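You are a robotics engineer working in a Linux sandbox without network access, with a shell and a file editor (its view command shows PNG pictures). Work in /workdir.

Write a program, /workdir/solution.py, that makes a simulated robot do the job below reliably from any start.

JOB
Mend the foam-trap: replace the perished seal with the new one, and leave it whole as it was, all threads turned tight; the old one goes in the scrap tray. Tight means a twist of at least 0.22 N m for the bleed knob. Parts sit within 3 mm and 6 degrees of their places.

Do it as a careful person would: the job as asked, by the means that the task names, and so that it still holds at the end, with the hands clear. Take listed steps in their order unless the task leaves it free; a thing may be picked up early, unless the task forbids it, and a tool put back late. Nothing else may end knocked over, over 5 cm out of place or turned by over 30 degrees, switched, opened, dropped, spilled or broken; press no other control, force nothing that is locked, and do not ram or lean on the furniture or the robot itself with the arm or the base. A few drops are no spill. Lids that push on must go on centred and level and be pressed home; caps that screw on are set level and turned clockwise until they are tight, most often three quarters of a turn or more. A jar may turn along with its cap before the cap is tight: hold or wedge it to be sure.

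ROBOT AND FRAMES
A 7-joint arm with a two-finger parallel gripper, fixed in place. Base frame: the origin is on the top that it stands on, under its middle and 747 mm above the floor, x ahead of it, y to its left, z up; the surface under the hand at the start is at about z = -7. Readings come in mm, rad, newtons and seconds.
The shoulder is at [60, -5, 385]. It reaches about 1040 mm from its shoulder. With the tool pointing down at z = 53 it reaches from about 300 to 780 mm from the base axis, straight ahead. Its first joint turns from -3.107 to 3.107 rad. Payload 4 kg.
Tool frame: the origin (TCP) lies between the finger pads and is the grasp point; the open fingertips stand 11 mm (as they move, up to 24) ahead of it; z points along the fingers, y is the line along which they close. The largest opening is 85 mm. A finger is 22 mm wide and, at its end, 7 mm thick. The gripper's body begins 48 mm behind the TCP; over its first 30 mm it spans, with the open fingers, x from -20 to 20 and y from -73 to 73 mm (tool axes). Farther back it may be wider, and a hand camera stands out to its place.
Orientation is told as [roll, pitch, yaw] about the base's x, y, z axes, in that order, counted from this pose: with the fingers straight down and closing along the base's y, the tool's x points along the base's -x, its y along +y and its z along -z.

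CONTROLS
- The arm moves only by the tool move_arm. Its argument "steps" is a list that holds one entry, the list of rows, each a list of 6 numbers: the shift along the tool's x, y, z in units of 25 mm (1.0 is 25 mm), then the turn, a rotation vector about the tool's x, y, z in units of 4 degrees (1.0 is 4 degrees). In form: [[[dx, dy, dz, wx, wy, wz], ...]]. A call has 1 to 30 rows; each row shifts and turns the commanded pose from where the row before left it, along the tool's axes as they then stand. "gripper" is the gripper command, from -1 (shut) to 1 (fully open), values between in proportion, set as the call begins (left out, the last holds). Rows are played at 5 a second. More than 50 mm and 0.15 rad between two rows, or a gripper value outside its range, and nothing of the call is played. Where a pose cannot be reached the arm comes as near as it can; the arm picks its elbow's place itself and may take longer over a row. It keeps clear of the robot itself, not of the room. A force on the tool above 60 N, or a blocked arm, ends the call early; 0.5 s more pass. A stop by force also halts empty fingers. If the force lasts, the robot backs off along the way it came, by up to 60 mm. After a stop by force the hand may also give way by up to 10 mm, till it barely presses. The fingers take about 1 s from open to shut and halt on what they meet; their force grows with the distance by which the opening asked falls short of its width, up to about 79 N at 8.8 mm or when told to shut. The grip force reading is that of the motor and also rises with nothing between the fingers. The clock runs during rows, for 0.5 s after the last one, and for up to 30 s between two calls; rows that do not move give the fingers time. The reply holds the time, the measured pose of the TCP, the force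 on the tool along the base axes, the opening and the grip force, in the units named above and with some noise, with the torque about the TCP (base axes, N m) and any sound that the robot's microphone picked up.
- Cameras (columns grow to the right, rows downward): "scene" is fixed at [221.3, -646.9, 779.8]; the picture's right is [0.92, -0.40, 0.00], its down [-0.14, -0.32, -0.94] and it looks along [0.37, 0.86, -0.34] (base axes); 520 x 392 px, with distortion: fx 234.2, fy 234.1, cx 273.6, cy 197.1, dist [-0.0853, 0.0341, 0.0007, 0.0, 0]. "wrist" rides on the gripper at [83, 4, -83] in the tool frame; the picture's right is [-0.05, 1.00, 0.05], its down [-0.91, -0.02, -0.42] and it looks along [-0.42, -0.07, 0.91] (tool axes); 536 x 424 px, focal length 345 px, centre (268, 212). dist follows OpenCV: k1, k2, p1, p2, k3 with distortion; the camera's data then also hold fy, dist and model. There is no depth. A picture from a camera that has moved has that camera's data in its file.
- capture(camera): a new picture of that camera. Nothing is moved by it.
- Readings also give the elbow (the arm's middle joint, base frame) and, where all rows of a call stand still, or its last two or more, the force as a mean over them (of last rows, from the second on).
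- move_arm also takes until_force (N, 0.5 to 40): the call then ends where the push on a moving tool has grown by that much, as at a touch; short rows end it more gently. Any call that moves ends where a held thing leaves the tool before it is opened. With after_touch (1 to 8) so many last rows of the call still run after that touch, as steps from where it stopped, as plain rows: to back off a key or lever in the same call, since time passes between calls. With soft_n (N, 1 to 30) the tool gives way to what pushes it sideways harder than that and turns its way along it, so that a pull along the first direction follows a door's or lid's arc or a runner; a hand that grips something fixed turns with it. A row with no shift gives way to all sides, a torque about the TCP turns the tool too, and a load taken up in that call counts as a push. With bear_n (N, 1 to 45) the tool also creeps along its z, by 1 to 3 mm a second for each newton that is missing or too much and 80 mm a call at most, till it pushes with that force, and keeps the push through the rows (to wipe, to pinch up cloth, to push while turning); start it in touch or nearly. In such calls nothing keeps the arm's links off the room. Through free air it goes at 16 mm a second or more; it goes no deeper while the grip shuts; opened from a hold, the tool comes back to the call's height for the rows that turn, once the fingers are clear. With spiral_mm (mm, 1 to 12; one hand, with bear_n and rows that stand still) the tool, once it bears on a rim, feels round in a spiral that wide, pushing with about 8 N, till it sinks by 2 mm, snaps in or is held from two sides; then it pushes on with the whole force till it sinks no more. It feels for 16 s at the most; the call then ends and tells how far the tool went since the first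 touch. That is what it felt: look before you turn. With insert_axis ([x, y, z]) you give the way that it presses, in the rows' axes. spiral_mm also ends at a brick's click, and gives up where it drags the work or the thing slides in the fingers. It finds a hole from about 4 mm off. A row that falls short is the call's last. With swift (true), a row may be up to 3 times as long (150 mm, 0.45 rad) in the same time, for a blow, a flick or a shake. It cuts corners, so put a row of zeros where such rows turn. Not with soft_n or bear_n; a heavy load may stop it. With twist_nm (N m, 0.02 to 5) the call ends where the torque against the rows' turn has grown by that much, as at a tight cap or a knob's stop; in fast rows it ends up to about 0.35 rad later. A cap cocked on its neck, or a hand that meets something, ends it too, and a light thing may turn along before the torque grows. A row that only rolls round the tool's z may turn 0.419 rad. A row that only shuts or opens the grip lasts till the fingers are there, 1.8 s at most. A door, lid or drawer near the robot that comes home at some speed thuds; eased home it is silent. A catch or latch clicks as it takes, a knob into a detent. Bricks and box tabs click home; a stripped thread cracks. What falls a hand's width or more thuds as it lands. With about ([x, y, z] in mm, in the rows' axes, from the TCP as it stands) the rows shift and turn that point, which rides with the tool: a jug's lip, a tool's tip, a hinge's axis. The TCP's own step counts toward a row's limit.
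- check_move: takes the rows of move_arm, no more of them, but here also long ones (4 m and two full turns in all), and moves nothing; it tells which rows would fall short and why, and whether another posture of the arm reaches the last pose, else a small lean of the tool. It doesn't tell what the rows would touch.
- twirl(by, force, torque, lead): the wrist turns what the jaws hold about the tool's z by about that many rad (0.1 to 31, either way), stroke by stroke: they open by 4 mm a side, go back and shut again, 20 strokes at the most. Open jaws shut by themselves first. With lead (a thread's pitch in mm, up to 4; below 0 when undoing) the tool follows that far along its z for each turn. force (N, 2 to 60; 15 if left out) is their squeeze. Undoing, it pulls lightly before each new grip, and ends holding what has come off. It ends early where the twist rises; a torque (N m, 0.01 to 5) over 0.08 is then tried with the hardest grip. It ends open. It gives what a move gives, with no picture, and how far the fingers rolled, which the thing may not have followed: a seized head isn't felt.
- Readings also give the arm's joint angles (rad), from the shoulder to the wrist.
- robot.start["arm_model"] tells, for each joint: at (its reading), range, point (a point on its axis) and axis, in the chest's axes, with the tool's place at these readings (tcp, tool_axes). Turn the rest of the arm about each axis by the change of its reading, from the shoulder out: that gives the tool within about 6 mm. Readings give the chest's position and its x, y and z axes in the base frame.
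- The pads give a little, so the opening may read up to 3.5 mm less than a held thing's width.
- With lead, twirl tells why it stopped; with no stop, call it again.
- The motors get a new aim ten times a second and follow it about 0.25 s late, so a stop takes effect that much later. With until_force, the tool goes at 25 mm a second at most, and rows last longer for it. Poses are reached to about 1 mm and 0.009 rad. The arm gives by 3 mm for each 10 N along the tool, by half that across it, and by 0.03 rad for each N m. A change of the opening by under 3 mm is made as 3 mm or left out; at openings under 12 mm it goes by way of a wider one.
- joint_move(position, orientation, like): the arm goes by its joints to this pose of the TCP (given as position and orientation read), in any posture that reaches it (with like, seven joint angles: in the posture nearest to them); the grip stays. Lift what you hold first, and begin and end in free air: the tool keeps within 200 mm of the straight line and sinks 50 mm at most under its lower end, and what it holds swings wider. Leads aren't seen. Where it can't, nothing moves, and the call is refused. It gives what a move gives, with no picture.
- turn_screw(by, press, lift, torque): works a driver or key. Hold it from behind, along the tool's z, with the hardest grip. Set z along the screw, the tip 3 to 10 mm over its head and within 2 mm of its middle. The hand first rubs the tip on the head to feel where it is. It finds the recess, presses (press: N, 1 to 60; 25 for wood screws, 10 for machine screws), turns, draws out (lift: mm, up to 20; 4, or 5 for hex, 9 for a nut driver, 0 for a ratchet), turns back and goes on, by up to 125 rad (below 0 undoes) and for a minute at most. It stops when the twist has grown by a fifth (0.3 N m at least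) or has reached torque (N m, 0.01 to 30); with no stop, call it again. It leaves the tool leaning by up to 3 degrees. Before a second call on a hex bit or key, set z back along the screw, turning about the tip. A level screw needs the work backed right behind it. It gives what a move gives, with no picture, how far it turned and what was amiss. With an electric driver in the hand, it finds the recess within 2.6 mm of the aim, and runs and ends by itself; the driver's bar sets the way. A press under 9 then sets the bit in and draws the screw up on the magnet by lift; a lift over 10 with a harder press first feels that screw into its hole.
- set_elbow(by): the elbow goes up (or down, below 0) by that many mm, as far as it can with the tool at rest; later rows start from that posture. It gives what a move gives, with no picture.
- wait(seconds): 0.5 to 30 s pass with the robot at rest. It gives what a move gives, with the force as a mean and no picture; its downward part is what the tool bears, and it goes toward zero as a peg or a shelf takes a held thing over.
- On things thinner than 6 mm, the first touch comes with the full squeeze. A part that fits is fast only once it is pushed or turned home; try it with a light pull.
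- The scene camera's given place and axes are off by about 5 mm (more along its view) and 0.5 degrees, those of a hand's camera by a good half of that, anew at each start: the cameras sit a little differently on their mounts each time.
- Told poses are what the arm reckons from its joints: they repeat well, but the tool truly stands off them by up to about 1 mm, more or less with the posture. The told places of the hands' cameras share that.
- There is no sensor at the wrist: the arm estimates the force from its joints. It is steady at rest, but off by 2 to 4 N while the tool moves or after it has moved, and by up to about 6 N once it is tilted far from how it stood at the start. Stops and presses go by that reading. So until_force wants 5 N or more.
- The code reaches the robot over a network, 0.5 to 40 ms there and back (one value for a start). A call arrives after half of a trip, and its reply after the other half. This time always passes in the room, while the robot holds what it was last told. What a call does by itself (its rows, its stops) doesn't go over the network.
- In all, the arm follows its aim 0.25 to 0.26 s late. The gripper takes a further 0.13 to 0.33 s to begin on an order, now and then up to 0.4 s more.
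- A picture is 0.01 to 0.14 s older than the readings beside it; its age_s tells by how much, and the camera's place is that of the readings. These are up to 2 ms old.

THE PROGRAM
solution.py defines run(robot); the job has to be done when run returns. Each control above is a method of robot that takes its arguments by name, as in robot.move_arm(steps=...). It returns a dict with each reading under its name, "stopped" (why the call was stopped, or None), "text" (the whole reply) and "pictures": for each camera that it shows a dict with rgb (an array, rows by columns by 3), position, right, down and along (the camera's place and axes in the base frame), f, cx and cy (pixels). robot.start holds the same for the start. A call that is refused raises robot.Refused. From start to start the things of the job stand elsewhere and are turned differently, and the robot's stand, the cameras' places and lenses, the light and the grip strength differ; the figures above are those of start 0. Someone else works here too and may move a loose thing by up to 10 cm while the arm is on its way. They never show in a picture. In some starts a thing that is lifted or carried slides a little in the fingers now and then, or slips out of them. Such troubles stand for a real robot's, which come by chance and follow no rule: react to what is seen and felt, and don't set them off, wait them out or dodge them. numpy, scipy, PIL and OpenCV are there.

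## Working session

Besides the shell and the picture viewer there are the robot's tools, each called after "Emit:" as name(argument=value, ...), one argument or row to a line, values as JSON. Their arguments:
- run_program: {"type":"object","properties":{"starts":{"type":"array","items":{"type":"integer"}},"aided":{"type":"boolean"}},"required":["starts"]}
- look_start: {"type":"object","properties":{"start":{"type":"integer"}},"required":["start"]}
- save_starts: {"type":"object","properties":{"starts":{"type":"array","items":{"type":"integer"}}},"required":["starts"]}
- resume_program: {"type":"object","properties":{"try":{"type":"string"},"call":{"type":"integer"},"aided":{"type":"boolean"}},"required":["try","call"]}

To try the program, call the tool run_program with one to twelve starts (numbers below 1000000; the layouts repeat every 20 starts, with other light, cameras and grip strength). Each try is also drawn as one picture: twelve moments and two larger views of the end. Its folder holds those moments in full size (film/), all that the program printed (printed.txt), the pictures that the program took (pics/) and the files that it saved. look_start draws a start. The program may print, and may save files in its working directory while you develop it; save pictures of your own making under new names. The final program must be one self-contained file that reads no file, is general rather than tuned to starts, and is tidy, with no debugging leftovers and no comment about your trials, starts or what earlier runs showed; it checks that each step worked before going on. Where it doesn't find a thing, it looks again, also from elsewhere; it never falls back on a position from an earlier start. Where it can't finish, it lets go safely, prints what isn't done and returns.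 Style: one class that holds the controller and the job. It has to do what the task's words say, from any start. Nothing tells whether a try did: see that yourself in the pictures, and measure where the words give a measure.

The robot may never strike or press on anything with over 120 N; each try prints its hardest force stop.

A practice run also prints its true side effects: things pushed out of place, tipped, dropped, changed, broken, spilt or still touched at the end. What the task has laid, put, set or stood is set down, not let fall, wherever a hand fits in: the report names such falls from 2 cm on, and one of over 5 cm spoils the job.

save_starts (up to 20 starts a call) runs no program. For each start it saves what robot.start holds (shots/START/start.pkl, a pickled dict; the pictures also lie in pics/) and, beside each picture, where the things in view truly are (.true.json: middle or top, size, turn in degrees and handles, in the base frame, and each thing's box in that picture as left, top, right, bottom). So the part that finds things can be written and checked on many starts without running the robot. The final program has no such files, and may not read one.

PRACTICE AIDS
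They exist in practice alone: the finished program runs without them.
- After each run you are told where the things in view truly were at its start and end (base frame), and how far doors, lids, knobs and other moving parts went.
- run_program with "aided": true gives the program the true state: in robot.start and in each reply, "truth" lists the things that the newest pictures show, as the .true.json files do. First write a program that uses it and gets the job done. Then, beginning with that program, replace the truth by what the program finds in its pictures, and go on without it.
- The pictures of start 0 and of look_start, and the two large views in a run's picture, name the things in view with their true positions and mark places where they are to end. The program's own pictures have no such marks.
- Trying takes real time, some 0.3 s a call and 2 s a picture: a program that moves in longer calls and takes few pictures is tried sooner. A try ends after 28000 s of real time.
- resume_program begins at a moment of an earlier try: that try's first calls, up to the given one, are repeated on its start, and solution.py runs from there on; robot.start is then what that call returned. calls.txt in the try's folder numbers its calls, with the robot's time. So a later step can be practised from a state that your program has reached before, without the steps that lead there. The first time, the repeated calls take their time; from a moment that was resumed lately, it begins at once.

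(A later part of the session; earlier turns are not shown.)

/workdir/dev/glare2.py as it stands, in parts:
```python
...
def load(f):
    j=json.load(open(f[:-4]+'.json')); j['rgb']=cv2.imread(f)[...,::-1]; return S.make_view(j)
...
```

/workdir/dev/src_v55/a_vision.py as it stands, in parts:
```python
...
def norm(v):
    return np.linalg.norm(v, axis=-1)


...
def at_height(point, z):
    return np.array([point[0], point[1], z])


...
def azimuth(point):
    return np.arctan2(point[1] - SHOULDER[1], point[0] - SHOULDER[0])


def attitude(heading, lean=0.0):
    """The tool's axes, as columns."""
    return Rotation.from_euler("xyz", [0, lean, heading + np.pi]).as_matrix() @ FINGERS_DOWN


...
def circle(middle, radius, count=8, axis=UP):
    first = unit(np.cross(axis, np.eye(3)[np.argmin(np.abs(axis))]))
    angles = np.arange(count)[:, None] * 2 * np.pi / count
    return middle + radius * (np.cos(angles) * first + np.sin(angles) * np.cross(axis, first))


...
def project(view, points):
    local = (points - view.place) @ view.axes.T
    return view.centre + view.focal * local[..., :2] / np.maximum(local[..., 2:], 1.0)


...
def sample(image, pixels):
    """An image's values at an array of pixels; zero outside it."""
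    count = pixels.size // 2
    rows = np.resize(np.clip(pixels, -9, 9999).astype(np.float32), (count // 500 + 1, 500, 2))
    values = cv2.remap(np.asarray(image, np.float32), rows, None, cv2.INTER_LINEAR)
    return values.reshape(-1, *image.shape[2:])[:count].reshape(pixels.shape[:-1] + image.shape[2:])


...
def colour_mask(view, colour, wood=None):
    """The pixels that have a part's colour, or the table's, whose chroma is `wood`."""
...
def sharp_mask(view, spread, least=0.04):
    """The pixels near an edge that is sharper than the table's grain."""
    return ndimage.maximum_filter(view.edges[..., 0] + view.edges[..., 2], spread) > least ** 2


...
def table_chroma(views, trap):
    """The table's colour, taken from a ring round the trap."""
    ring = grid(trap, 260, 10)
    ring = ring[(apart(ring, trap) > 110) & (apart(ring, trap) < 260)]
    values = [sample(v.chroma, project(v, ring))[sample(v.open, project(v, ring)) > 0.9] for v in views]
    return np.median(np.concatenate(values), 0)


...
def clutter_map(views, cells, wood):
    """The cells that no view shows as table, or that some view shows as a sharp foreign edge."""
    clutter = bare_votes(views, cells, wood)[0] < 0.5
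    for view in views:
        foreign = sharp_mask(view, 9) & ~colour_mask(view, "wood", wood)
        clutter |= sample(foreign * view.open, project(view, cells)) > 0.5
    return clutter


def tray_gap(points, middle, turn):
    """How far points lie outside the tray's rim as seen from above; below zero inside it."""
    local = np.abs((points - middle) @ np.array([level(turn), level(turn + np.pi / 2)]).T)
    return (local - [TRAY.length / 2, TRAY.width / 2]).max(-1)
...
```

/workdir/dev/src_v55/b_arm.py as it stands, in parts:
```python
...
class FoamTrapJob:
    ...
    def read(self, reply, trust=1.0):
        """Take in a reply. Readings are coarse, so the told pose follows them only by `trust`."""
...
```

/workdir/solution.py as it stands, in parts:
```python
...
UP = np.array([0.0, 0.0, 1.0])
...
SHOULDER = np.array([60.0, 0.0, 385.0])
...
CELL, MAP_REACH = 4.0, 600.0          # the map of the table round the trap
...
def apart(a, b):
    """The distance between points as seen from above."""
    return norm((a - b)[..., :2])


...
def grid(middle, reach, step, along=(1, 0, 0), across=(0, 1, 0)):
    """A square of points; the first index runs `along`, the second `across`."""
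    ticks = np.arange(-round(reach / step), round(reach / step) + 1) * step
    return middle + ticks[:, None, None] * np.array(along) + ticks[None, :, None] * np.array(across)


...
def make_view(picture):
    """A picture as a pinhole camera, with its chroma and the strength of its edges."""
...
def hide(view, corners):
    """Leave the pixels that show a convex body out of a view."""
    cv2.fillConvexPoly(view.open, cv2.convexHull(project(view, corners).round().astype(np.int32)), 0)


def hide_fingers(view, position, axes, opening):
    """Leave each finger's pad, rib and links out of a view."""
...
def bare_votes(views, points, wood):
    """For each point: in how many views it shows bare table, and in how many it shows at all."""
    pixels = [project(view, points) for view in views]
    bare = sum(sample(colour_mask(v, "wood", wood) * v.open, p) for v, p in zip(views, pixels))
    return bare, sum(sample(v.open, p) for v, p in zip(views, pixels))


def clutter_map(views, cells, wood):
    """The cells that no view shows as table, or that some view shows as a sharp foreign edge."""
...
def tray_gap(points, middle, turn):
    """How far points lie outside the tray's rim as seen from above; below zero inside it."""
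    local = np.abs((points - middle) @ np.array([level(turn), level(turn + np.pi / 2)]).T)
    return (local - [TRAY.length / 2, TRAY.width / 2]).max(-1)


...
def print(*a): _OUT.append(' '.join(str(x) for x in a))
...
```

Emit:
run_program(
  starts=[50011,50014,3000],
  aided=true,
)

```text
start 50011: the program ran to its end; ended at 645 s after 292 calls; force stops 0; side effects: none; picture: runs/057_start50011/film.png
truly, at the start (base frame, mm): seal middle [566.0, 222.0, -2.0], turned -99.0 degrees; float middle [413.0, 346.0, 83.0], turned 12.0 degrees; sight tube middle [413.0, 346.0, 97.0], turned 12.0 degrees; top plate middle [413.0, 346.0, 155.0], turned 12.0 degrees; bleed knob middle [413.0, 346.0, 176.0], turned -164.0 degrees; perished seal middle [413.0, 346.0, 56.0], turned 12.0 degrees; scrap tray top [626.0, 398.0, -4.0], turned 6.0 degrees; leaflet middle [205.0, 484.0, 125.0], turned 18.0 degrees
truly, at the end (base frame, mm): seal middle [533.0, 217.0, -2.0], turned -68.0 degrees; float middle [423.0, 176.0, 13.0], turned -6.0 degrees; sight tube middle [641.0, 206.0, 47.0], turned -13.0 degrees; top plate middle [583.0, 107.0, 1.0], turned -20.0 degrees; bleed knob middle [473.0, 127.0, 3.0], turned -152.0 degrees; perished seal middle [625.0, 401.0, 2.0], turned -68.0 degrees; scrap tray top [627.0, 398.0, -4.0], turned 6.0 degrees; scrap tray middle [627.0, 398.0, 5.0], turned 6.0 degrees
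t done: new seal fitted, float fitted, sight tube fitted, top plate fitted, bleed knob screwed tight
END 773 s 236 MB

start 50014: the program ran to its end; ended at 716 s after 225 calls; force stops 0; side effects: none; picture: runs/057_start50014/film.png
truly, at the start (base frame, mm): seal middle [594.0, 129.0, 3.0], turned 1.0 degrees; float middle [426.0, 190.0, 88.0], turned -8.0 degrees; sight tube middle [426.0, 190.0, 102.0], turned -8.0 degrees; top plate middle [426.0, 190.0, 160.0], turned -8.0 degrees; bleed knob middle [426.0, 190.0, 182.0], turned -9.0 degrees; perished seal middle [426.0, 190.0, 61.0], turned -8.0 degrees; scrap tray top [756.0, 115.0, 1.0], turned -13.0 degrees; leaflet middle [126.0, 445.0, 130.0], turned -5.0 degrees
truly, at the end (base frame, mm): seal middle [427.0, 190.0, 61.0], turned 0.0 degrees; float middle [425.0, 189.0, 88.0], turned -22.0 degrees; sight tube middle [426.0, 190.0, 102.0], turned -8.0 degrees; top plate middle [427.0, 190.0, 160.0], turned -7.0 degrees; bleed knob middle [426.0, 190.0, 180.0], turned -129.0 degrees; perished seal middle [756.0, 117.0, 7.0], turned 46.0 degrees; scrap tray top [756.0, 115.0, 1.0], turned -13.0 degrees
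The foam-trap is mended.
END 860 s 233 MB

start 3000: the program ran to its end; ended at 835 s after 261 calls; force stops 0; side effects: none; picture: runs/057_start3000/film.png
truly, at the start (base frame, mm): seal middle [587.0, 12.0, -1.0], turned 163.0 degrees; float middle [415.0, 131.0, 84.0], turned 4.0 degrees; sight tube middle [415.0, 131.0, 98.0], turned 4.0 degrees; top plate middle [415.0, 131.0, 156.0], turned 4.0 degrees; bleed knob middle [415.0, 131.0, 176.0], turned 4.0 degrees; perished seal middle [415.0, 131.0, 57.0], turned 4.0 degrees; scrap tray top [594.0, 191.0, -3.0], turned 63.0 degrees
truly, at the end (base frame, mm): float middle [414.0, 132.0, 84.0], turned 50.0 degrees; sight tube middle [415.0, 131.0, 98.0], turned 5.0 degrees; top plate middle [415.0, 131.0, 156.0], turned 137.0 degrees; bleed knob middle [415.0, 131.0, 176.0], turned -116.0 degrees; perished seal middle [592.0, 192.0, 3.0], turned 73.0 degrees; scrap tray top [595.0, 191.0, -3.0], turned 63.0 degrees; scrap tray middle [595.0, 191.0, 5.0], turned 63.0 degrees; leaflet middle [140.0, 322.0, 125.0], turned 7.0 degrees
The foam-trap is mended.
END 1014 s 259 MB
```

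```bash
cd /workdir && cat src/a_vision.py src/b_arm.py src/c_job.py > solution.py && cat > dev/room.py <<'E'
import sys,pickle,cv2,glob,numpy as np
sys.path.insert(0,'/workdir')
import solution as S
run=sys.argv[1]
d=pickle.load(open(run+'/snap.pkl','rb')); st=pickle.loads(d[min(d)])
room=st['room'].astype(float)
im=cv2.applyColorMap(np.clip(room*1.5,0,255).astype(np.uint8),cv2.COLORMAP_VIRIDIS); im[room==0]=(0,0,90)
im=cv2.resize(im,(636,636),interpolation=cv2.INTER_NEAREST)
def px(p): return tuple(((np.array(p)-st['trap'])[1::-1]/1204*636+318).astype(int).tolist())
cv2.circle(im,px(st['trap']),8,(255,255,255),2); cv2.circle(im,px(st['tray'].middle),25,(200,200,200),2); cv2.circle(im,px(st['loose']['new seal'].place),8,(255,0,0),2)
for r in (430,610): cv2.circle(im,px(S.SHOULDER),int(r/1204*636),(255,255,255),1)
im=im[::-1,::-1]
log=pickle.load(open(run+'/log.pkl','rb'))
pics=[cv2.resize(cv2.imdecode(l['pic']['rgb'],1)[...,::-1],(402,318),interpolation=cv2.INTER_AREA) for l in log if l['ctx'][-1].startswith('survey')][:5]
pics.append(cv2.resize(cv2.imread(run+'/pics/000_scene.png'),(402,318)))
cv2.imwrite('dev/t2.png',np.hstack([im,np.vstack([np.hstack(pics[:3]),np.hstack(pics[3:])])]))
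print(st['wood'])
E
python dev/room.py runs/057_start50011; grep -E "best_heading|best_grip \(new|park \(" runs/057_start50011/trace.txt | sed -E 's/^ +//' | cut -c1-220 | head -30
```

```text
[0.19123699 0.47966188]
@50 best_heading (45) -> (0.97,0.30) 
@57 park (bleed knob) -> None  TRUE [473. 127.  -8.] tilt 0
@63 best_heading (45) -> (0.00,0.20) 
@72 park (top plate) -> None  TRUE [583. 107.  -8.] tilt 0
@81 best_heading (45) -> (1.00,0.34) 
@88 park (sight tube) -> None  TRUE [641. 206.  -8.] tilt 0
@97 best_heading (45) -> (0.41,2.95) 
@103 park (float) -> None  TRUE [423. 176.  -8.] tilt 0
@113 best_heading (45) -> (0.16,1.87) 
@121 best_grip (new seal,33.00) -> {heading=4.19 lean=-0.61 width=34.00 foot=[0. 0. 0.] up=[0. 0. 1.] tcp=[-5.27 -9.13 26.96] axis=[0. 0. 1.] makeshift=True cost=5.21}  TRUE [566. 222.  -8.] tilt 0
@132 best_heading (45) -> (0.50,-1.57) 
@137 park (new seal) -> None  TRUE [533. 218.  -8.] tilt 0
@137 best_grip (new seal,56.00) -> {heading=4.71 lean=-0.61 width=34.00 foot=[0. 0. 0.] up=[0. 0. 1.] tcp=[ -0.   -10.54  26.96] axis=[0. 0. 1.] makeshift=True cost=1.55}  TRUE [533. 218.  -8.] tilt 0
@146 best_heading (45) -> (0.03,-1.57) 
@151 park (new seal) -> None  TRUE [533. 216.  -8.] tilt 0
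@151 best_grip (new seal,56.00) -> {heading=4.71 lean=-0.61 width=34.00 foot=[0. 0. 0.] up=[0. 0. 1.] tcp=[ -0.   -10.54  26.96] axis=[0. 0. 1.] makeshift=True cost=1.52}  TRUE [533. 216.  -8.] tilt 0
@160 best_heading (45) -> (0.00,-1.57) 
@165 park (new seal) -> None  TRUE [533. 217.  -8.] tilt 0
@165 best_grip (new seal,56.00) -> {heading=4.71 lean=-0.61 width=34.00 foot=[0. 0. 0.] up=[0. 0. 1.] tcp=[ -0.   -10.54  26.96] axis=[0. 0. 1.] makeshift=True cost=1.50}  TRUE [533. 217.  -8.] tilt 0
@174 best_heading (45) -> (0.00,-1.57) 
@179 park (new seal) -> None  TRUE [533. 216.  -8.] tilt 0
@179 best_grip (new seal,56.00) -> {heading=4.71 lean=-0.61 width=34.00 foot=[0. 0. 0.] up=[0. 0. 1.] tcp=[ -0.   -10.54  26.96] axis=[0. 0. 1.] makeshift=True cost=1.50}  TRUE [533. 216.  -8.] tilt 0
@188 best_heading (45) -> (0.00,-1.57) 
@193 park (new seal) -> None  TRUE [533. 216.  -8.] tilt 0
@193 best_grip (new seal,56.00) -> {heading=4.71 lean=-0.61 width=34.00 foot=[0. 0. 0.] up=[0. 0. 1.] tcp=[ -0.   -10.54  26.96] axis=[0. 0. 1.] makeshift=True cost=1.50}  TRUE [533. 216.  -8.] tilt 0
@202 best_heading (45) -> (0.00,-1.57) 
@207 park (new seal) -> None  TRUE [533. 216.  -8.] tilt 0
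@207 best_grip (new seal,56.00) -> {heading=4.71 lean=-0.61 width=34.00 foot=[0. 0. 0.] up=[0. 0. 1.] tcp=[ -0.   -10.54  26.96] axis=[0. 0. 1.] makeshift=True cost=1.50}  TRUE [533. 216.  -8.] tilt 0
@216 best_heading (45) -> (0.00,-1.57) 
@221 park (new seal) -> None  TRUE [534. 217.  -8.] tilt 0
```

View /workdir/dev/t2.png

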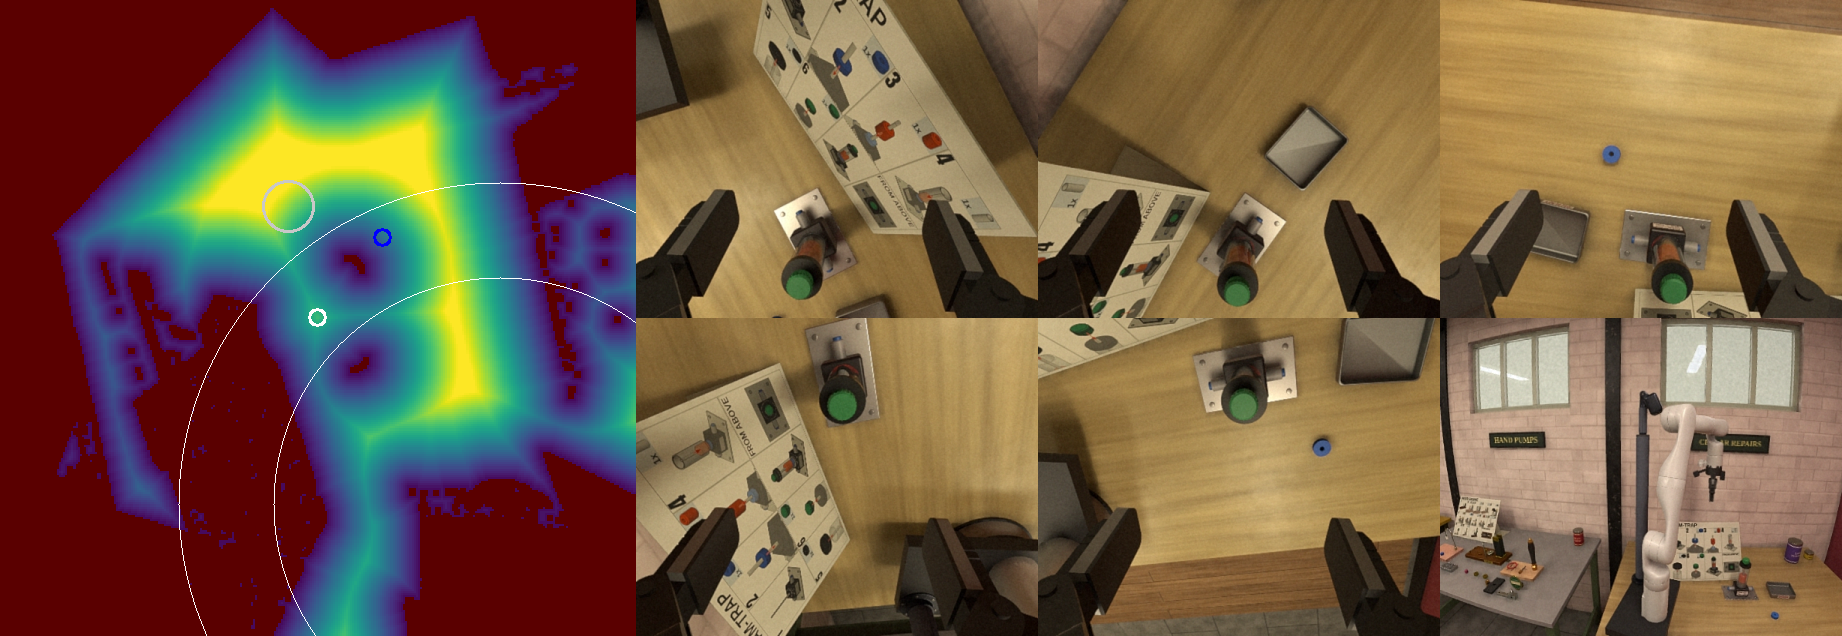

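```bash
cd /workdir && cat > dev/seq.py <<'E'
import sys,glob,cv2,json,numpy as np
ims=[]
for spec in sys.argv[1:]:
    run,a,b=spec.split(':'); run='runs/'+run
    calls=[l.split() for l in open(run+'/calls.txt')]
    caps=[int(c[0]) for c in calls if c[-1]=='capture']
    fs=sorted(f for f in glob.glob(run+'/pics/*.png') if not f.split('/')[-1].startswith('000'))
    for k in range(int(a),min(int(b),len(fs))):
        j=json.load(open(fs[k][:-4]+'.json')); print(k,caps[k],calls[caps[k]-1][1],fs[k][-13:],np.round(j['position']),np.round(j['along'],2))
        im=cv2.resize(cv2.imread(fs[k]),(335,265),interpolation=cv2.INTER_AREA); cv2.putText(im,'%s %d #%d'%(run[14:],k,caps[k]),(3,14),0,0.5,(255,255,255),1); ims.append(im)
ims+=[ims[0]*0]*(-len(ims)%5)
cv2.imwrite('dev/t2.png',np.vstack([np.hstack(ims[i:i+5]) for i in range(0,len(ims),5)]))
E
python dev/seq.py 056_start50014:23:33 055_start3000:29:39; sed -n 120,136p runs/056_start50014/calls.txt; grep -A12 "spot_again ({part=new seal" runs/057_start50014/trace.txt | grep "#" | sed -E 's/ q \[[^]]*\]//; s/^ +//' | cut -c1-150
```

```text
23 110 375.1 131_wrist.png [770.  90. 178.] [ 0.01 -0.05 -1.  ]
24 114 379.7 136_wrist.png [576. 106. 173.] [-0.05 -0.02 -1.  ]
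25 123 398.4 146_wrist.png [417. 276. 406.] [ 0.07 -0.42 -0.9 ]
26 126 402.1 149_wrist.png [304. 326. 518.] [-0.03  0.05 -1.  ]
27 128 406.4 151_wrist.png [593. 276. 516.] [ 0.05  0.01 -1.  ]
28 130 410.6 153_wrist.png [470.  10. 516.] [-0.03 -0.05 -1.  ]
29 132 414.4 155_wrist.png [509. 163. 486.] [-0.41  0.12 -0.91]
30 134 417.8 158_wrist.png [451. 272. 485.] [-0.1  -0.41 -0.91]
31 138 427.1 162_wrist.png [530. 115. 195.] [ 0.01  0.06 -1.  ]
32 146 436.0 170_wrist.png [408. 215. 344.] [-0.02  0.05 -1.  ]
29 147 479.9 171_wrist.png [403. 106. 267.] [-0.02 -0.12 -0.99]
30 152 488.6 176_wrist.png [ 680. -111.  229.] [-0.36  0.11 -0.92]
31 159 498.9 183_wrist.png [493. 164. 397.] [-0.37 -0.09 -0.93]
32 164 508.1 189_wrist.png [503. 168. 291.] [-0.37 -0.09 -0.92]
33 169 514.9 194_wrist.png [503. 168. 230.] [-0.38 -0.09 -0.92]
34 244 595.0 272_wrist.png [660.  41. 231.] [-0.38  0.02 -0.93]
35 248 597.5 276_wrist.png [654.  42. 229.] [-0.38  0.02 -0.92]
36 255 606.9 283_wrist.png [493. 164. 398.] [-0.37 -0.09 -0.93]
37 260 616.3 288_wrist.png [507. 170. 289.] [-0.36 -0.09 -0.93]
38 266 624.7 295_wrist.png [505. 170. 288.] [-0.38 -0.09 -0.92]
120 389.2 s move_arm
121 396.4 s move_arm
122 398.4 s move_arm
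123 398.4 s capture
124 399.2 s move_arm
125 402.1 s move_arm
126 402.1 s capture
127 406.4 s move_arm
128 406.4 s capture
129 410.6 s move_arm
130 410.6 s capture
131 414.4 s move_arm
132 414.4 s capture
133 417.8 s move_arm
134 417.8 s capture
135 423.8 s move_arm
136 425.9 s move_arm
#116 move_arm 385.3 [595.3, 134.7, 44.2] F [-2.2, -2.4, 1.0] Mz 0.29 w 55.9 0.2  
#117 move_arm 386.9 [595.5, 135.7, 24.2] F [-2.3, -2.2, 0.7] Mz 0.25 w 55.9 0.1  
#118 move_arm 388.0 [595.6, 135.0, 24.1] F [-1.2, -2.0, 1.0] Mz 0.21 w 32.7 11.0  
#119 move_arm 389.6 [595.6, 135.0, 24.1] F [-1.3, -1.9, 0.9] Mz 0.21 w 32.7 18.6  
#120 move_arm 390.7 [595.3, 135.7, 54.0] F [-1.8, -1.0, -1.0] Mz 0.29 w 32.7 19.2  
#121 move_arm 392.6 [490.4, 173.4, 186.1] F [-2.0, -0.6, 1.6] Mz 0.1 w 32.7 19.4  
#122 move_arm 393.5 [463.2, 182.7, 219.5] F [0.1, -0.2, 0.4] Mz 0.11 w 32.7 18.9  
```

View /workdir/dev/t2.png

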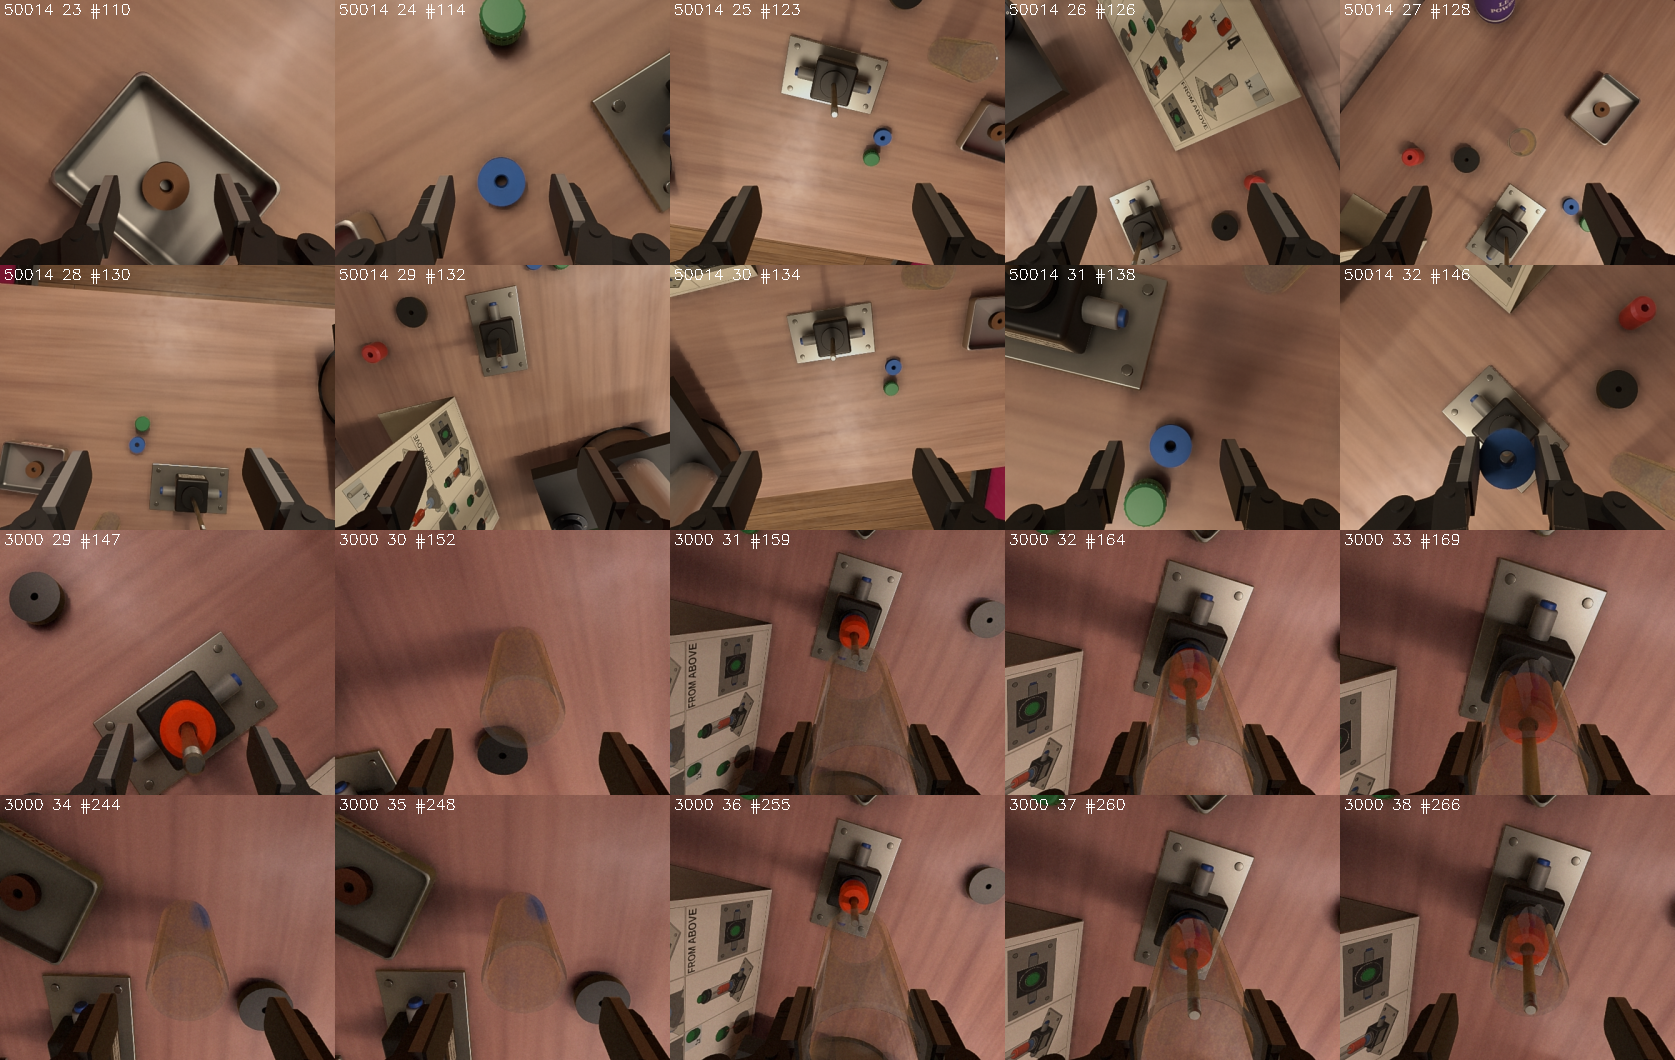

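```bash
cd /workdir && nproc && cat > dev/maps.py <<'E'
import sys,pickle,cv2,glob,numpy as np
from multiprocessing import Pool
from scipy import ndimage
from scipy.spatial.transform import Rotation
sys.path.insert(0,'/workdir')
import solution as S
from solution import *
def view_of(l):
    p=dict(l['pic']); p['rgb']=cv2.imdecode(p['rgb'],1)
    v=make_view(p); v.place+=l['axes']@l['shift']; v.axes=Rotation.from_rotvec(l['axes']@l['turn']).apply(v.axes)
    hide_fingers(v,l['position'],l['axes'],l['opening']); return v
def room_of(views,st):
    trap,wood,tray=st['trap'],st['wood'],st['tray']; near=views[:3]
    cells,seal=grid(trap,MAP_REACH,CELL),st['loose']['new seal'].place
    seen=bare_votes(views,cells,wood)[1]>0.5
    known=((apart(cells,trap)<115)|(apart(cells,seal)<35)|(tray_gap(cells,tray.middle,tray.turn)<25)|ndimage.binary_fill_holes(seen)&~seen)
    c=clutter_map(near,cells,wood)&clutter_map(views,cells,wood)&~known
    return ndimage.binary_opening(c,np.ones((3,3))),cells
def one(run):
    try:
        d=pickle.load(open(run+'/snap.pkl','rb')); st=pickle.loads(d[min(d)]); st['loose']['new seal'].place
        log=[l for l in pickle.load(open(run+'/log.pkl','rb')) if l['ctx'] and l['ctx'][-1].startswith('survey:')]
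        if len(log)!=5: return None
    except Exception as e: return None
    views=[view_of(l) for l in log]; out=[]
    for k in range(2):
        if k:
            for v in views: hide(v,np.vstack([circle(st['trap'],45),circle(st['trap']+200*UP,34)]))
        c,cells=room_of(views,st)
        lab,n=ndimage.label(c); room=ndimage.distance_transform_edt(~c)*CELL
        size=np.bincount(lab.ravel()); big=ndimage.distance_transform_edt(~(c&(size[lab]>400)))*CELL
        blobs=[(int(size[i]),int(apart(cells[lab==i],st['trap']).min()),int(big[lab==i].max())) for i in range(1,n+1) if size[i]<=400 and apart(cells[lab==i],st['trap']).min()<400 and big[lab==i].max()>60]
        ok=(room>130)&(apart(cells,st['trap'])>175)&(apart(cells,st['trap'])<320)&(abs(apart(cells,SHOULDER)-520)<90)
        out.append((blobs,int(ok.sum()*0.16),room))
    return run,out
if __name__=='__main__':
    runs={}
    for r in sorted(glob.glob('runs/*/log.pkl')): 
        if int(r[5:8])>=12: runs[r]=r[:-8]
    res=[r for r in Pool(4).map(one,list(runs.values())) if r]
    pickle.dump(res,open('dev/maps.pkl','wb'))
    print(len(res))
    for run,o in res:
        if o[0][0] or o[1][0] or abs(o[0][1]-o[1][1])>25 or o[1][1]<200: print(run,o[0][:2],'->',o[1][:2])
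E
timeout 550 python dev/maps.py
```

```text
2
20
runs/034_start132 ([], 17) -> ([(156, 115, 183), (281, 115, 213)], 30)
runs/040_start172 ([(15, 115, 120), (75, 116, 260)], 199) -> ([], 378)
runs/040_start392 ([(53, 338, 102), (9, 367, 86), (41, 340, 112), (50, 116, 107), (20, 116, 290)], 233) -> ([(53, 338, 102), (9, 367, 86), (41, 340, 112)], 384)
runs/041_start172 ([(9, 115, 119), (48, 116, 257)], 203) -> ([], 379)
runs/041_start221 ([(14, 116, 240)], 141) -> ([], 318)
runs/041_start298 ([(40, 116, 215), (15, 115, 138), (9, 116, 98)], 443) -> ([], 559)
runs/041_start512 ([(9, 116, 259)], 250) -> ([], 377)
runs/054_start2012 ([(33, 117, 236), (19, 116, 259)], 210) -> ([], 377)
runs/054_start3 ([(56, 116, 237), (44, 118, 82), (58, 336, 94), (43, 115, 312)], 31) -> ([(58, 336, 94)], 173)
runs/057_start50011 ([(39, 115, 167), (45, 116, 217)], 124) -> ([], 276)
```

```bash
cd /workdir && ls shots | head -3; ls shots/0 shots/0/pics; cat > dev/maps2.py <<'E'
import sys,json
sys.path.insert(0,'/workdir/dev')
from maps import *
def truth(s):
    T={}
    for k in range(s%20,80,20):
        for f in glob.glob('shots/%d/**/*.true.json'%k,recursive=True):
            j=json.load(open(f))
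            for t in (j if isinstance(j,list) else j.get('things',j.get('truth',[]))): T.setdefault(t['name'],t)
    return T
def pic(f):
    p=json.load(open(f[:-4]+'.json')); p['rgb']=cv2.imread(f)[...,::-1]; return p
def one2(run):
    s=int(run.split('start')[1]); T=truth(s)
    g=lambda n: np.array(T[n].get('centre',T[n].get('top')),float)
    trap=g('top plate')-163*UP
    fs=sorted(f for f in glob.glob(run+'/pics/*_wrist.png') if not f.split('/')[-1].startswith('000'))
    zs=[json.load(open(f[:-4]+'.json'))['position'][2] for f in fs]
    k=[i for i in range(9,len(fs)-5) if min(zs[i:i+3])>505 and max(zs[i+3:i+5])<500]
    if not k: return None
    views=[make_view(pic(f)) for f in fs[k[0]:k[0]+5]]
    A=attitude(azimuth(trap)-0.8); P=at_height(trap,400)
    R=views[3].axes@A; t=(views[3].place-P)@A
    if norm(t-[83,4,-83])>15: return None
    for v in views:
        a=v.axes.T@R; hide_fingers(v,v.place-a@t,a,85)
    st=dict(trap=trap,wood=table_chroma(views[:3],trap),tray=Record(middle=g('scrap tray'),turn=np.radians(T['scrap tray'].get('turn',T['scrap tray'].get('yaw',0)))),loose={'new seal':Record(place=g('seal'))})
    out=[]
    for k in range(2):
        if k:
            for v in views: hide(v,np.vstack([circle(st['trap'],45),circle(st['trap']+200*UP,34)]))
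        c,cells=room_of(views,st)
        lab,n=ndimage.label(c); room=ndimage.distance_transform_edt(~c)*CELL
        size=np.bincount(lab.ravel()); big=ndimage.distance_transform_edt(~(c&(size[lab]>400)))*CELL
        blobs=[(int(size[i]),int(apart(cells[lab==i],st['trap']).min()),int(big[lab==i].max())) for i in range(1,n+1) if size[i]<=400 and apart(cells[lab==i],st['trap']).min()<400 and big[lab==i].max()>60]
        ok=(room>130)&(apart(cells,st['trap'])>175)&(apart(cells,st['trap'])<320)&(abs(apart(cells,SHOULDER)-520)<90)
        out.append((blobs,int(ok.sum()*0.16),room.astype(np.float32),st))
    return run,out
if __name__=='__main__':
    print(truth(0)['scrap tray'])
    runs=[r for r in sorted(glob.glob('runs/*')) if r[5:8] in ('027','028','033','042','043','055','056')]
    res=[r for r in Pool(2).map(one2,runs) if r]
    pickle.dump(res,open('dev/maps2.pkl','wb'))
    print(len(runs),len(res),'with blobs',sum(bool(o[0][0]) for r,o in res),sum(bool(o[1][0]) for r,o in res))
    for run,o in res:
        if o[1][0] or o[0][1]-o[1][1]>15 or o[1][1]<170: print(run,len(o[0][0]),o[0][1],'->',o[1][:2])
E
timeout 550 python dev/maps2.py
```

```text
0
1
10
shots/0:
pics
start.pkl

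shots/0/pics:
000_scene.json
000_scene.png
000_scene.true.json
000_wrist.json
000_wrist.png
000_wrist.true.json
{'name': 'scrap tray', 'top': [594.0, 191.0, -3.0], 'size': [120.0, 90.0], 'yaw': 63.0}
84 56 with blobs 33 22
runs/027_start103 4 14 -> ([(48, 317, 164)], 88)
runs/027_start110 4 308 -> ([(18, 119, 220), (18, 137, 248), (18, 159, 276), (9, 183, 268)], 308)
runs/027_start111 1 158 -> ([(79, 335, 88)], 158)
runs/028_start112 10 393 -> ([(318, 272, 83), (9, 387, 98), (119, 317, 100), (50, 321, 121), (9, 292, 71), (27, 260, 80), (27, 232, 65), (27, 241, 80), (44, 164, 111), (12, 176, 88)], 393)
runs/028_start118 2 368 -> ([(18, 344, 167), (57, 308, 204)], 368)
runs/028_start119 4 266 -> ([(9, 171, 113), (9, 165, 125), (15, 157, 152), (24, 164, 183)], 266)
runs/028_start120 5 184 -> ([(115, 328, 92), (12, 181, 288)], 218)
runs/028_start122 1 327 -> ([(76, 331, 95)], 327)
runs/028_start123 6 133 -> ([(9, 132, 242), (19, 134, 291), (24, 151, 316), (9, 188, 335), (30, 339, 203), (9, 341, 198)], 133)
runs/033_start127 2 371 -> ([(12, 246, 196), (12, 261, 182)], 371)
runs/033_start129 3 151 -> ([(16, 132, 124), (9, 182, 79), (12, 223, 189)], 151)
runs/033_start133 11 234 -> ([(26, 258, 75), (25, 229, 74), (9, 138, 176), (9, 131, 220), (9, 191, 282), (21, 211, 257), (9, 277, 225), (15, 304, 186), (9, 320, 162)], 318)
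runs/043_start2007 3 316 -> ([(9, 161, 158), (12, 172, 175), (12, 186, 186)], 316)
runs/043_start2009 2 487 -> ([(9, 372, 66), (9, 340, 72)], 487)
runs/043_start2010 2 162 -> ([(15, 340, 79)], 309)
runs/043_start2014 2 383 -> ([(38, 332, 104)], 422)
runs/055_start3000 2 475 -> ([(17, 116, 165), (17, 172, 72)], 475)
runs/055_start3001 1 304 -> ([(24, 118, 146)], 304)
runs/055_start3003 1 5 -> ([(9, 266, 124)], 5)
runs/056_start50000 3 214 -> ([(12, 178, 298)], 252)
runs/056_start50010 1 336 -> ([(9, 341, 92)], 336)
runs/056_start50018 1 394 -> ([(65, 324, 124)], 394)
```

```bash
cd /workdir && cat > dev/maps3.py <<'E'
import sys,json
sys.path.insert(0,'/workdir/dev')
from maps2 import *
res=dict(pickle.load(open('dev/maps2.pkl','rb')))
rows=[]
for name in sys.argv[1:]:
    run='runs/'+name; _,_,room,st=res[run][1]; trap=st['trap']
    im=cv2.applyColorMap(np.clip(room*1.5,0,255).astype(np.uint8),cv2.COLORMAP_VIRIDIS); im[room==0]=(0,0,120)
    im=cv2.resize(im[::-1,::-1],(240,240))
    fs=sorted(f for f in glob.glob(run+'/pics/*_wrist.png') if not f.split('/')[-1].startswith('000'))
    zs=[json.load(open(f[:-4]+'.json'))['position'][2] for f in fs]
    k=[i for i in range(9,len(fs)-5) if min(zs[i:i+3])>505 and max(zs[i+3:i+5])<500][0]
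    views=[make_view(pic(f)) for f in fs[k:k+5]]
    A=attitude(azimuth(trap)-0.8); P=at_height(trap,400)
    R=views[3].axes@A; t=(views[3].place-P)@A; print(name,t.round(1),st['wood'].round(2))
    ims=[im]
    for v,f in zip(views,fs[k:]):
        a=v.axes.T@R; hide_fingers(v,v.place-a@t,a,85); hide(v,np.vstack([circle(trap,45),circle(trap+200*UP,34)]))
        p=cv2.imread(f); p[v.open==0]=p[v.open==0]//2+(100,0,0)
        m=~colour_mask(v,'wood',st['wood'])&(v.open>0); p[m]=p[m]//2+(0,100,0); p[m&sharp_mask(v,9)]=(0,0,255)
        ims.append(cv2.resize(p,(303,240),interpolation=cv2.INTER_AREA))
    rows.append(np.hstack(ims))
cv2.imwrite('dev/t2.png',np.vstack(rows))
E
python dev/maps3.py 027_start110 028_start123 033_start133 043_start2007 055_start3003
```

```text
027_start110 [ 84.1  -1.5 -81.2] [0.27 0.37]
028_start123 [ 80.7   4.  -85.1] [0.37 0.59]
033_start133 [ 81.1   4.3 -82.7] [0.3  0.68]
043_start2007 [ 76.1   4.1 -80.5] [0.28 0.15]
055_start3003 [ 85.1   4.6 -84.4] [0.37 0.12]
```

View /workdir/dev/t2.png

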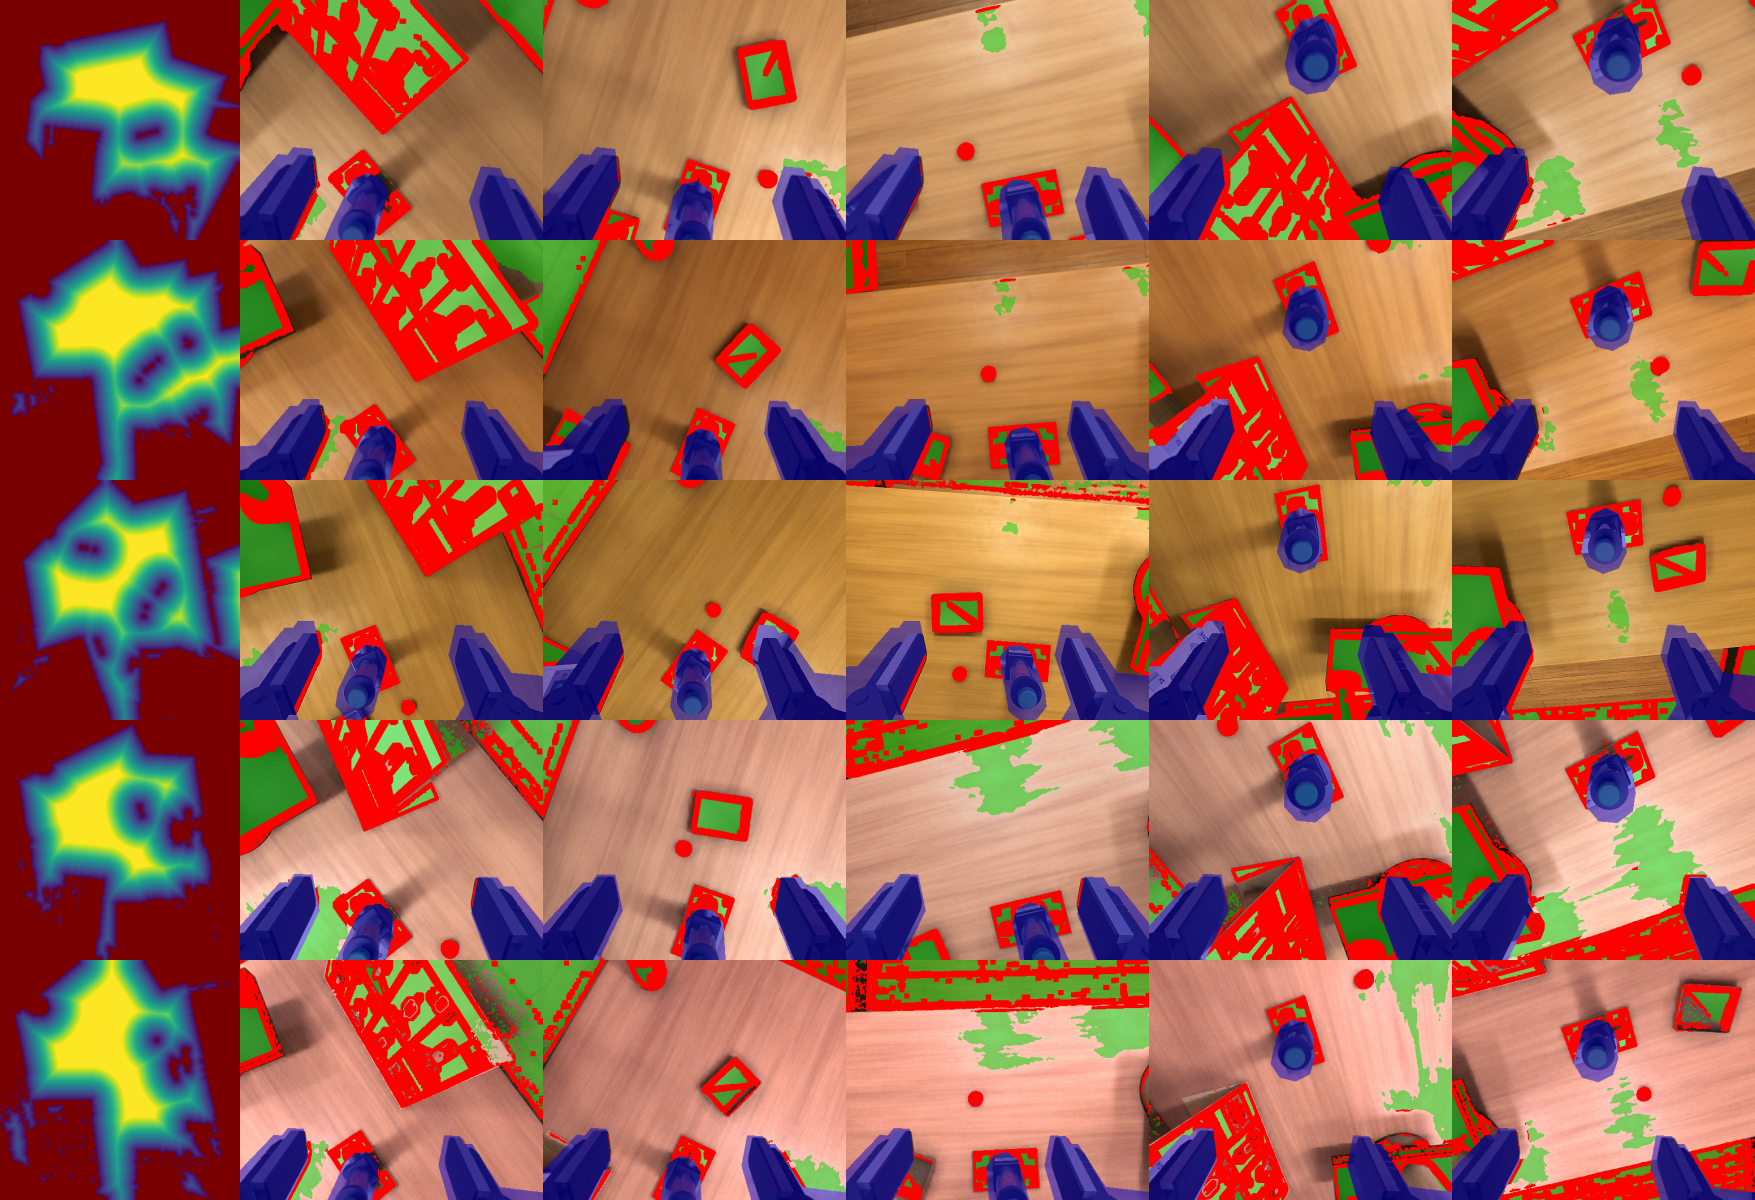

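```bash
cd /workdir && cp dev/maps2.pkl dev/maps2_old.pkl && python - <<'E'
def edit(p,pairs):
    s=open(p).read()
    for o,n in pairs:
        assert s.count(o)==1,o
        s=s.replace(o,n)
    open(p,'w').write(s)
edit('src/a_vision.py',[
('''    """The cells that no view shows as table, or that some view shows as a sharp foreign edge."""
    clutter = bare_votes(views, cells, wood)[0] < 0.5
    for view in views:
        foreign = sharp_mask(view, 9) & ~colour_mask(view, "wood", wood)
        clutter |= sample(foreign * view.open, project(view, cells)) > 0.5
    return clutter
''','''    """The cells that no view shows as table, or that some view shows as a sharp foreign edge.
    Glare, into which the table's colour fades without an edge, counts as table."""
    table = foreign = False
    for view in views:
        bare, sharp = colour_mask(view, "wood", wood), sharp_mask(view, 9)
        glare = ndimage.binary_propagation(bare & ~sharp, mask=colour_mask(view, "clear", wood) & ~sharp)
        shown, pixels = ndimage.binary_erosion(view.open, iterations=4), project(view, cells)
        table |= sample((bare | glare) * view.open, pixels) > 0.5
        foreign |= sample(sharp & ~bare & shown, pixels) > 0.5
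    return foreign | ~table
''')])
E
cat src/a_vision.py src/b_arm.py src/c_job.py > solution.py; timeout 550 python dev/maps2.py; python - <<'E'
import pickle,cv2,numpy as np,sys
sys.path.insert(0,'/workdir')
old=dict(pickle.load(open('dev/maps2_old.pkl','rb'))); new=dict(pickle.load(open('dev/maps2.pkl','rb')))
ims=[]
for r in sorted(new,key=lambda r:int(r.split('start')[1])%20):
    a,b=old[r][1][2]==0,new[r][1][2]==0
    im=np.full(a.shape+(3,),255,np.uint8); im[a&b]=(60,60,60); im[a&~b]=(0,170,0); im[b&~a]=(0,0,255); im[(new[r][1][2]>130)&~a]=(255,220,170)
    im=cv2.resize(im[::-1,::-1],(180,180),interpolation=cv2.INTER_AREA); cv2.circle(im,(90,90),48,(255,0,0),1); cv2.putText(im,r[14:],(2,12),0,0.4,(0,255,255),1); ims.append(im)
ims+=[ims[0]*0]*(-len(ims)%10)
cv2.imwrite('dev/t2.png',np.vstack([np.hstack(ims[i:i+10]) for i in range(0,len(ims),10)]))
E
```

```text
{'name': 'scrap tray', 'top': [594.0, 191.0, -3.0], 'size': [120.0, 90.0], 'yaw': 63.0}
84 56 with blobs 28 12
runs/027_start110 3 339 -> ([(9, 126, 220), (9, 146, 248), (9, 169, 276)], 339)
runs/028_start112 19 393 -> ([(139, 297, 70), (193, 311, 79), (9, 387, 98), (119, 317, 136), (18, 308, 76), (47, 267, 96), (50, 321, 132), (12, 272, 82), (9, 287, 80), (62, 243, 104), (9, 292, 101), (21, 264, 95), (12, 271, 86), (26, 260, 107), (9, 280, 101), (27, 232, 127), (27, 241, 120), (44, 164, 184), (12, 176, 171)], 393)
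runs/028_start119 1 430 -> ([(24, 164, 279)], 430)
runs/033_start129 3 151 -> ([(9, 132, 119), (9, 182, 79), (9, 223, 189)], 151)
runs/033_start131 1 285 -> ([(36, 380, 63)], 285)
runs/042_start1020 3 572 -> ([(195, 388, 120), (9, 353, 119), (12, 348, 78)], 572)
runs/043_start2009 2 487 -> ([(9, 372, 79), (9, 340, 72)], 487)
runs/043_start2014 3 435 -> ([(39, 354, 62), (27, 352, 87)], 453)
runs/055_start3001 1 304 -> ([(17, 118, 146)], 304)
runs/055_start3017 1 554 -> ([(12, 382, 63)], 554)
runs/056_start50013 2 487 -> ([(161, 350, 68), (82, 343, 84)], 487)
runs/056_start50014 2 453 -> ([(36, 352, 127), (9, 368, 95)], 453)
```

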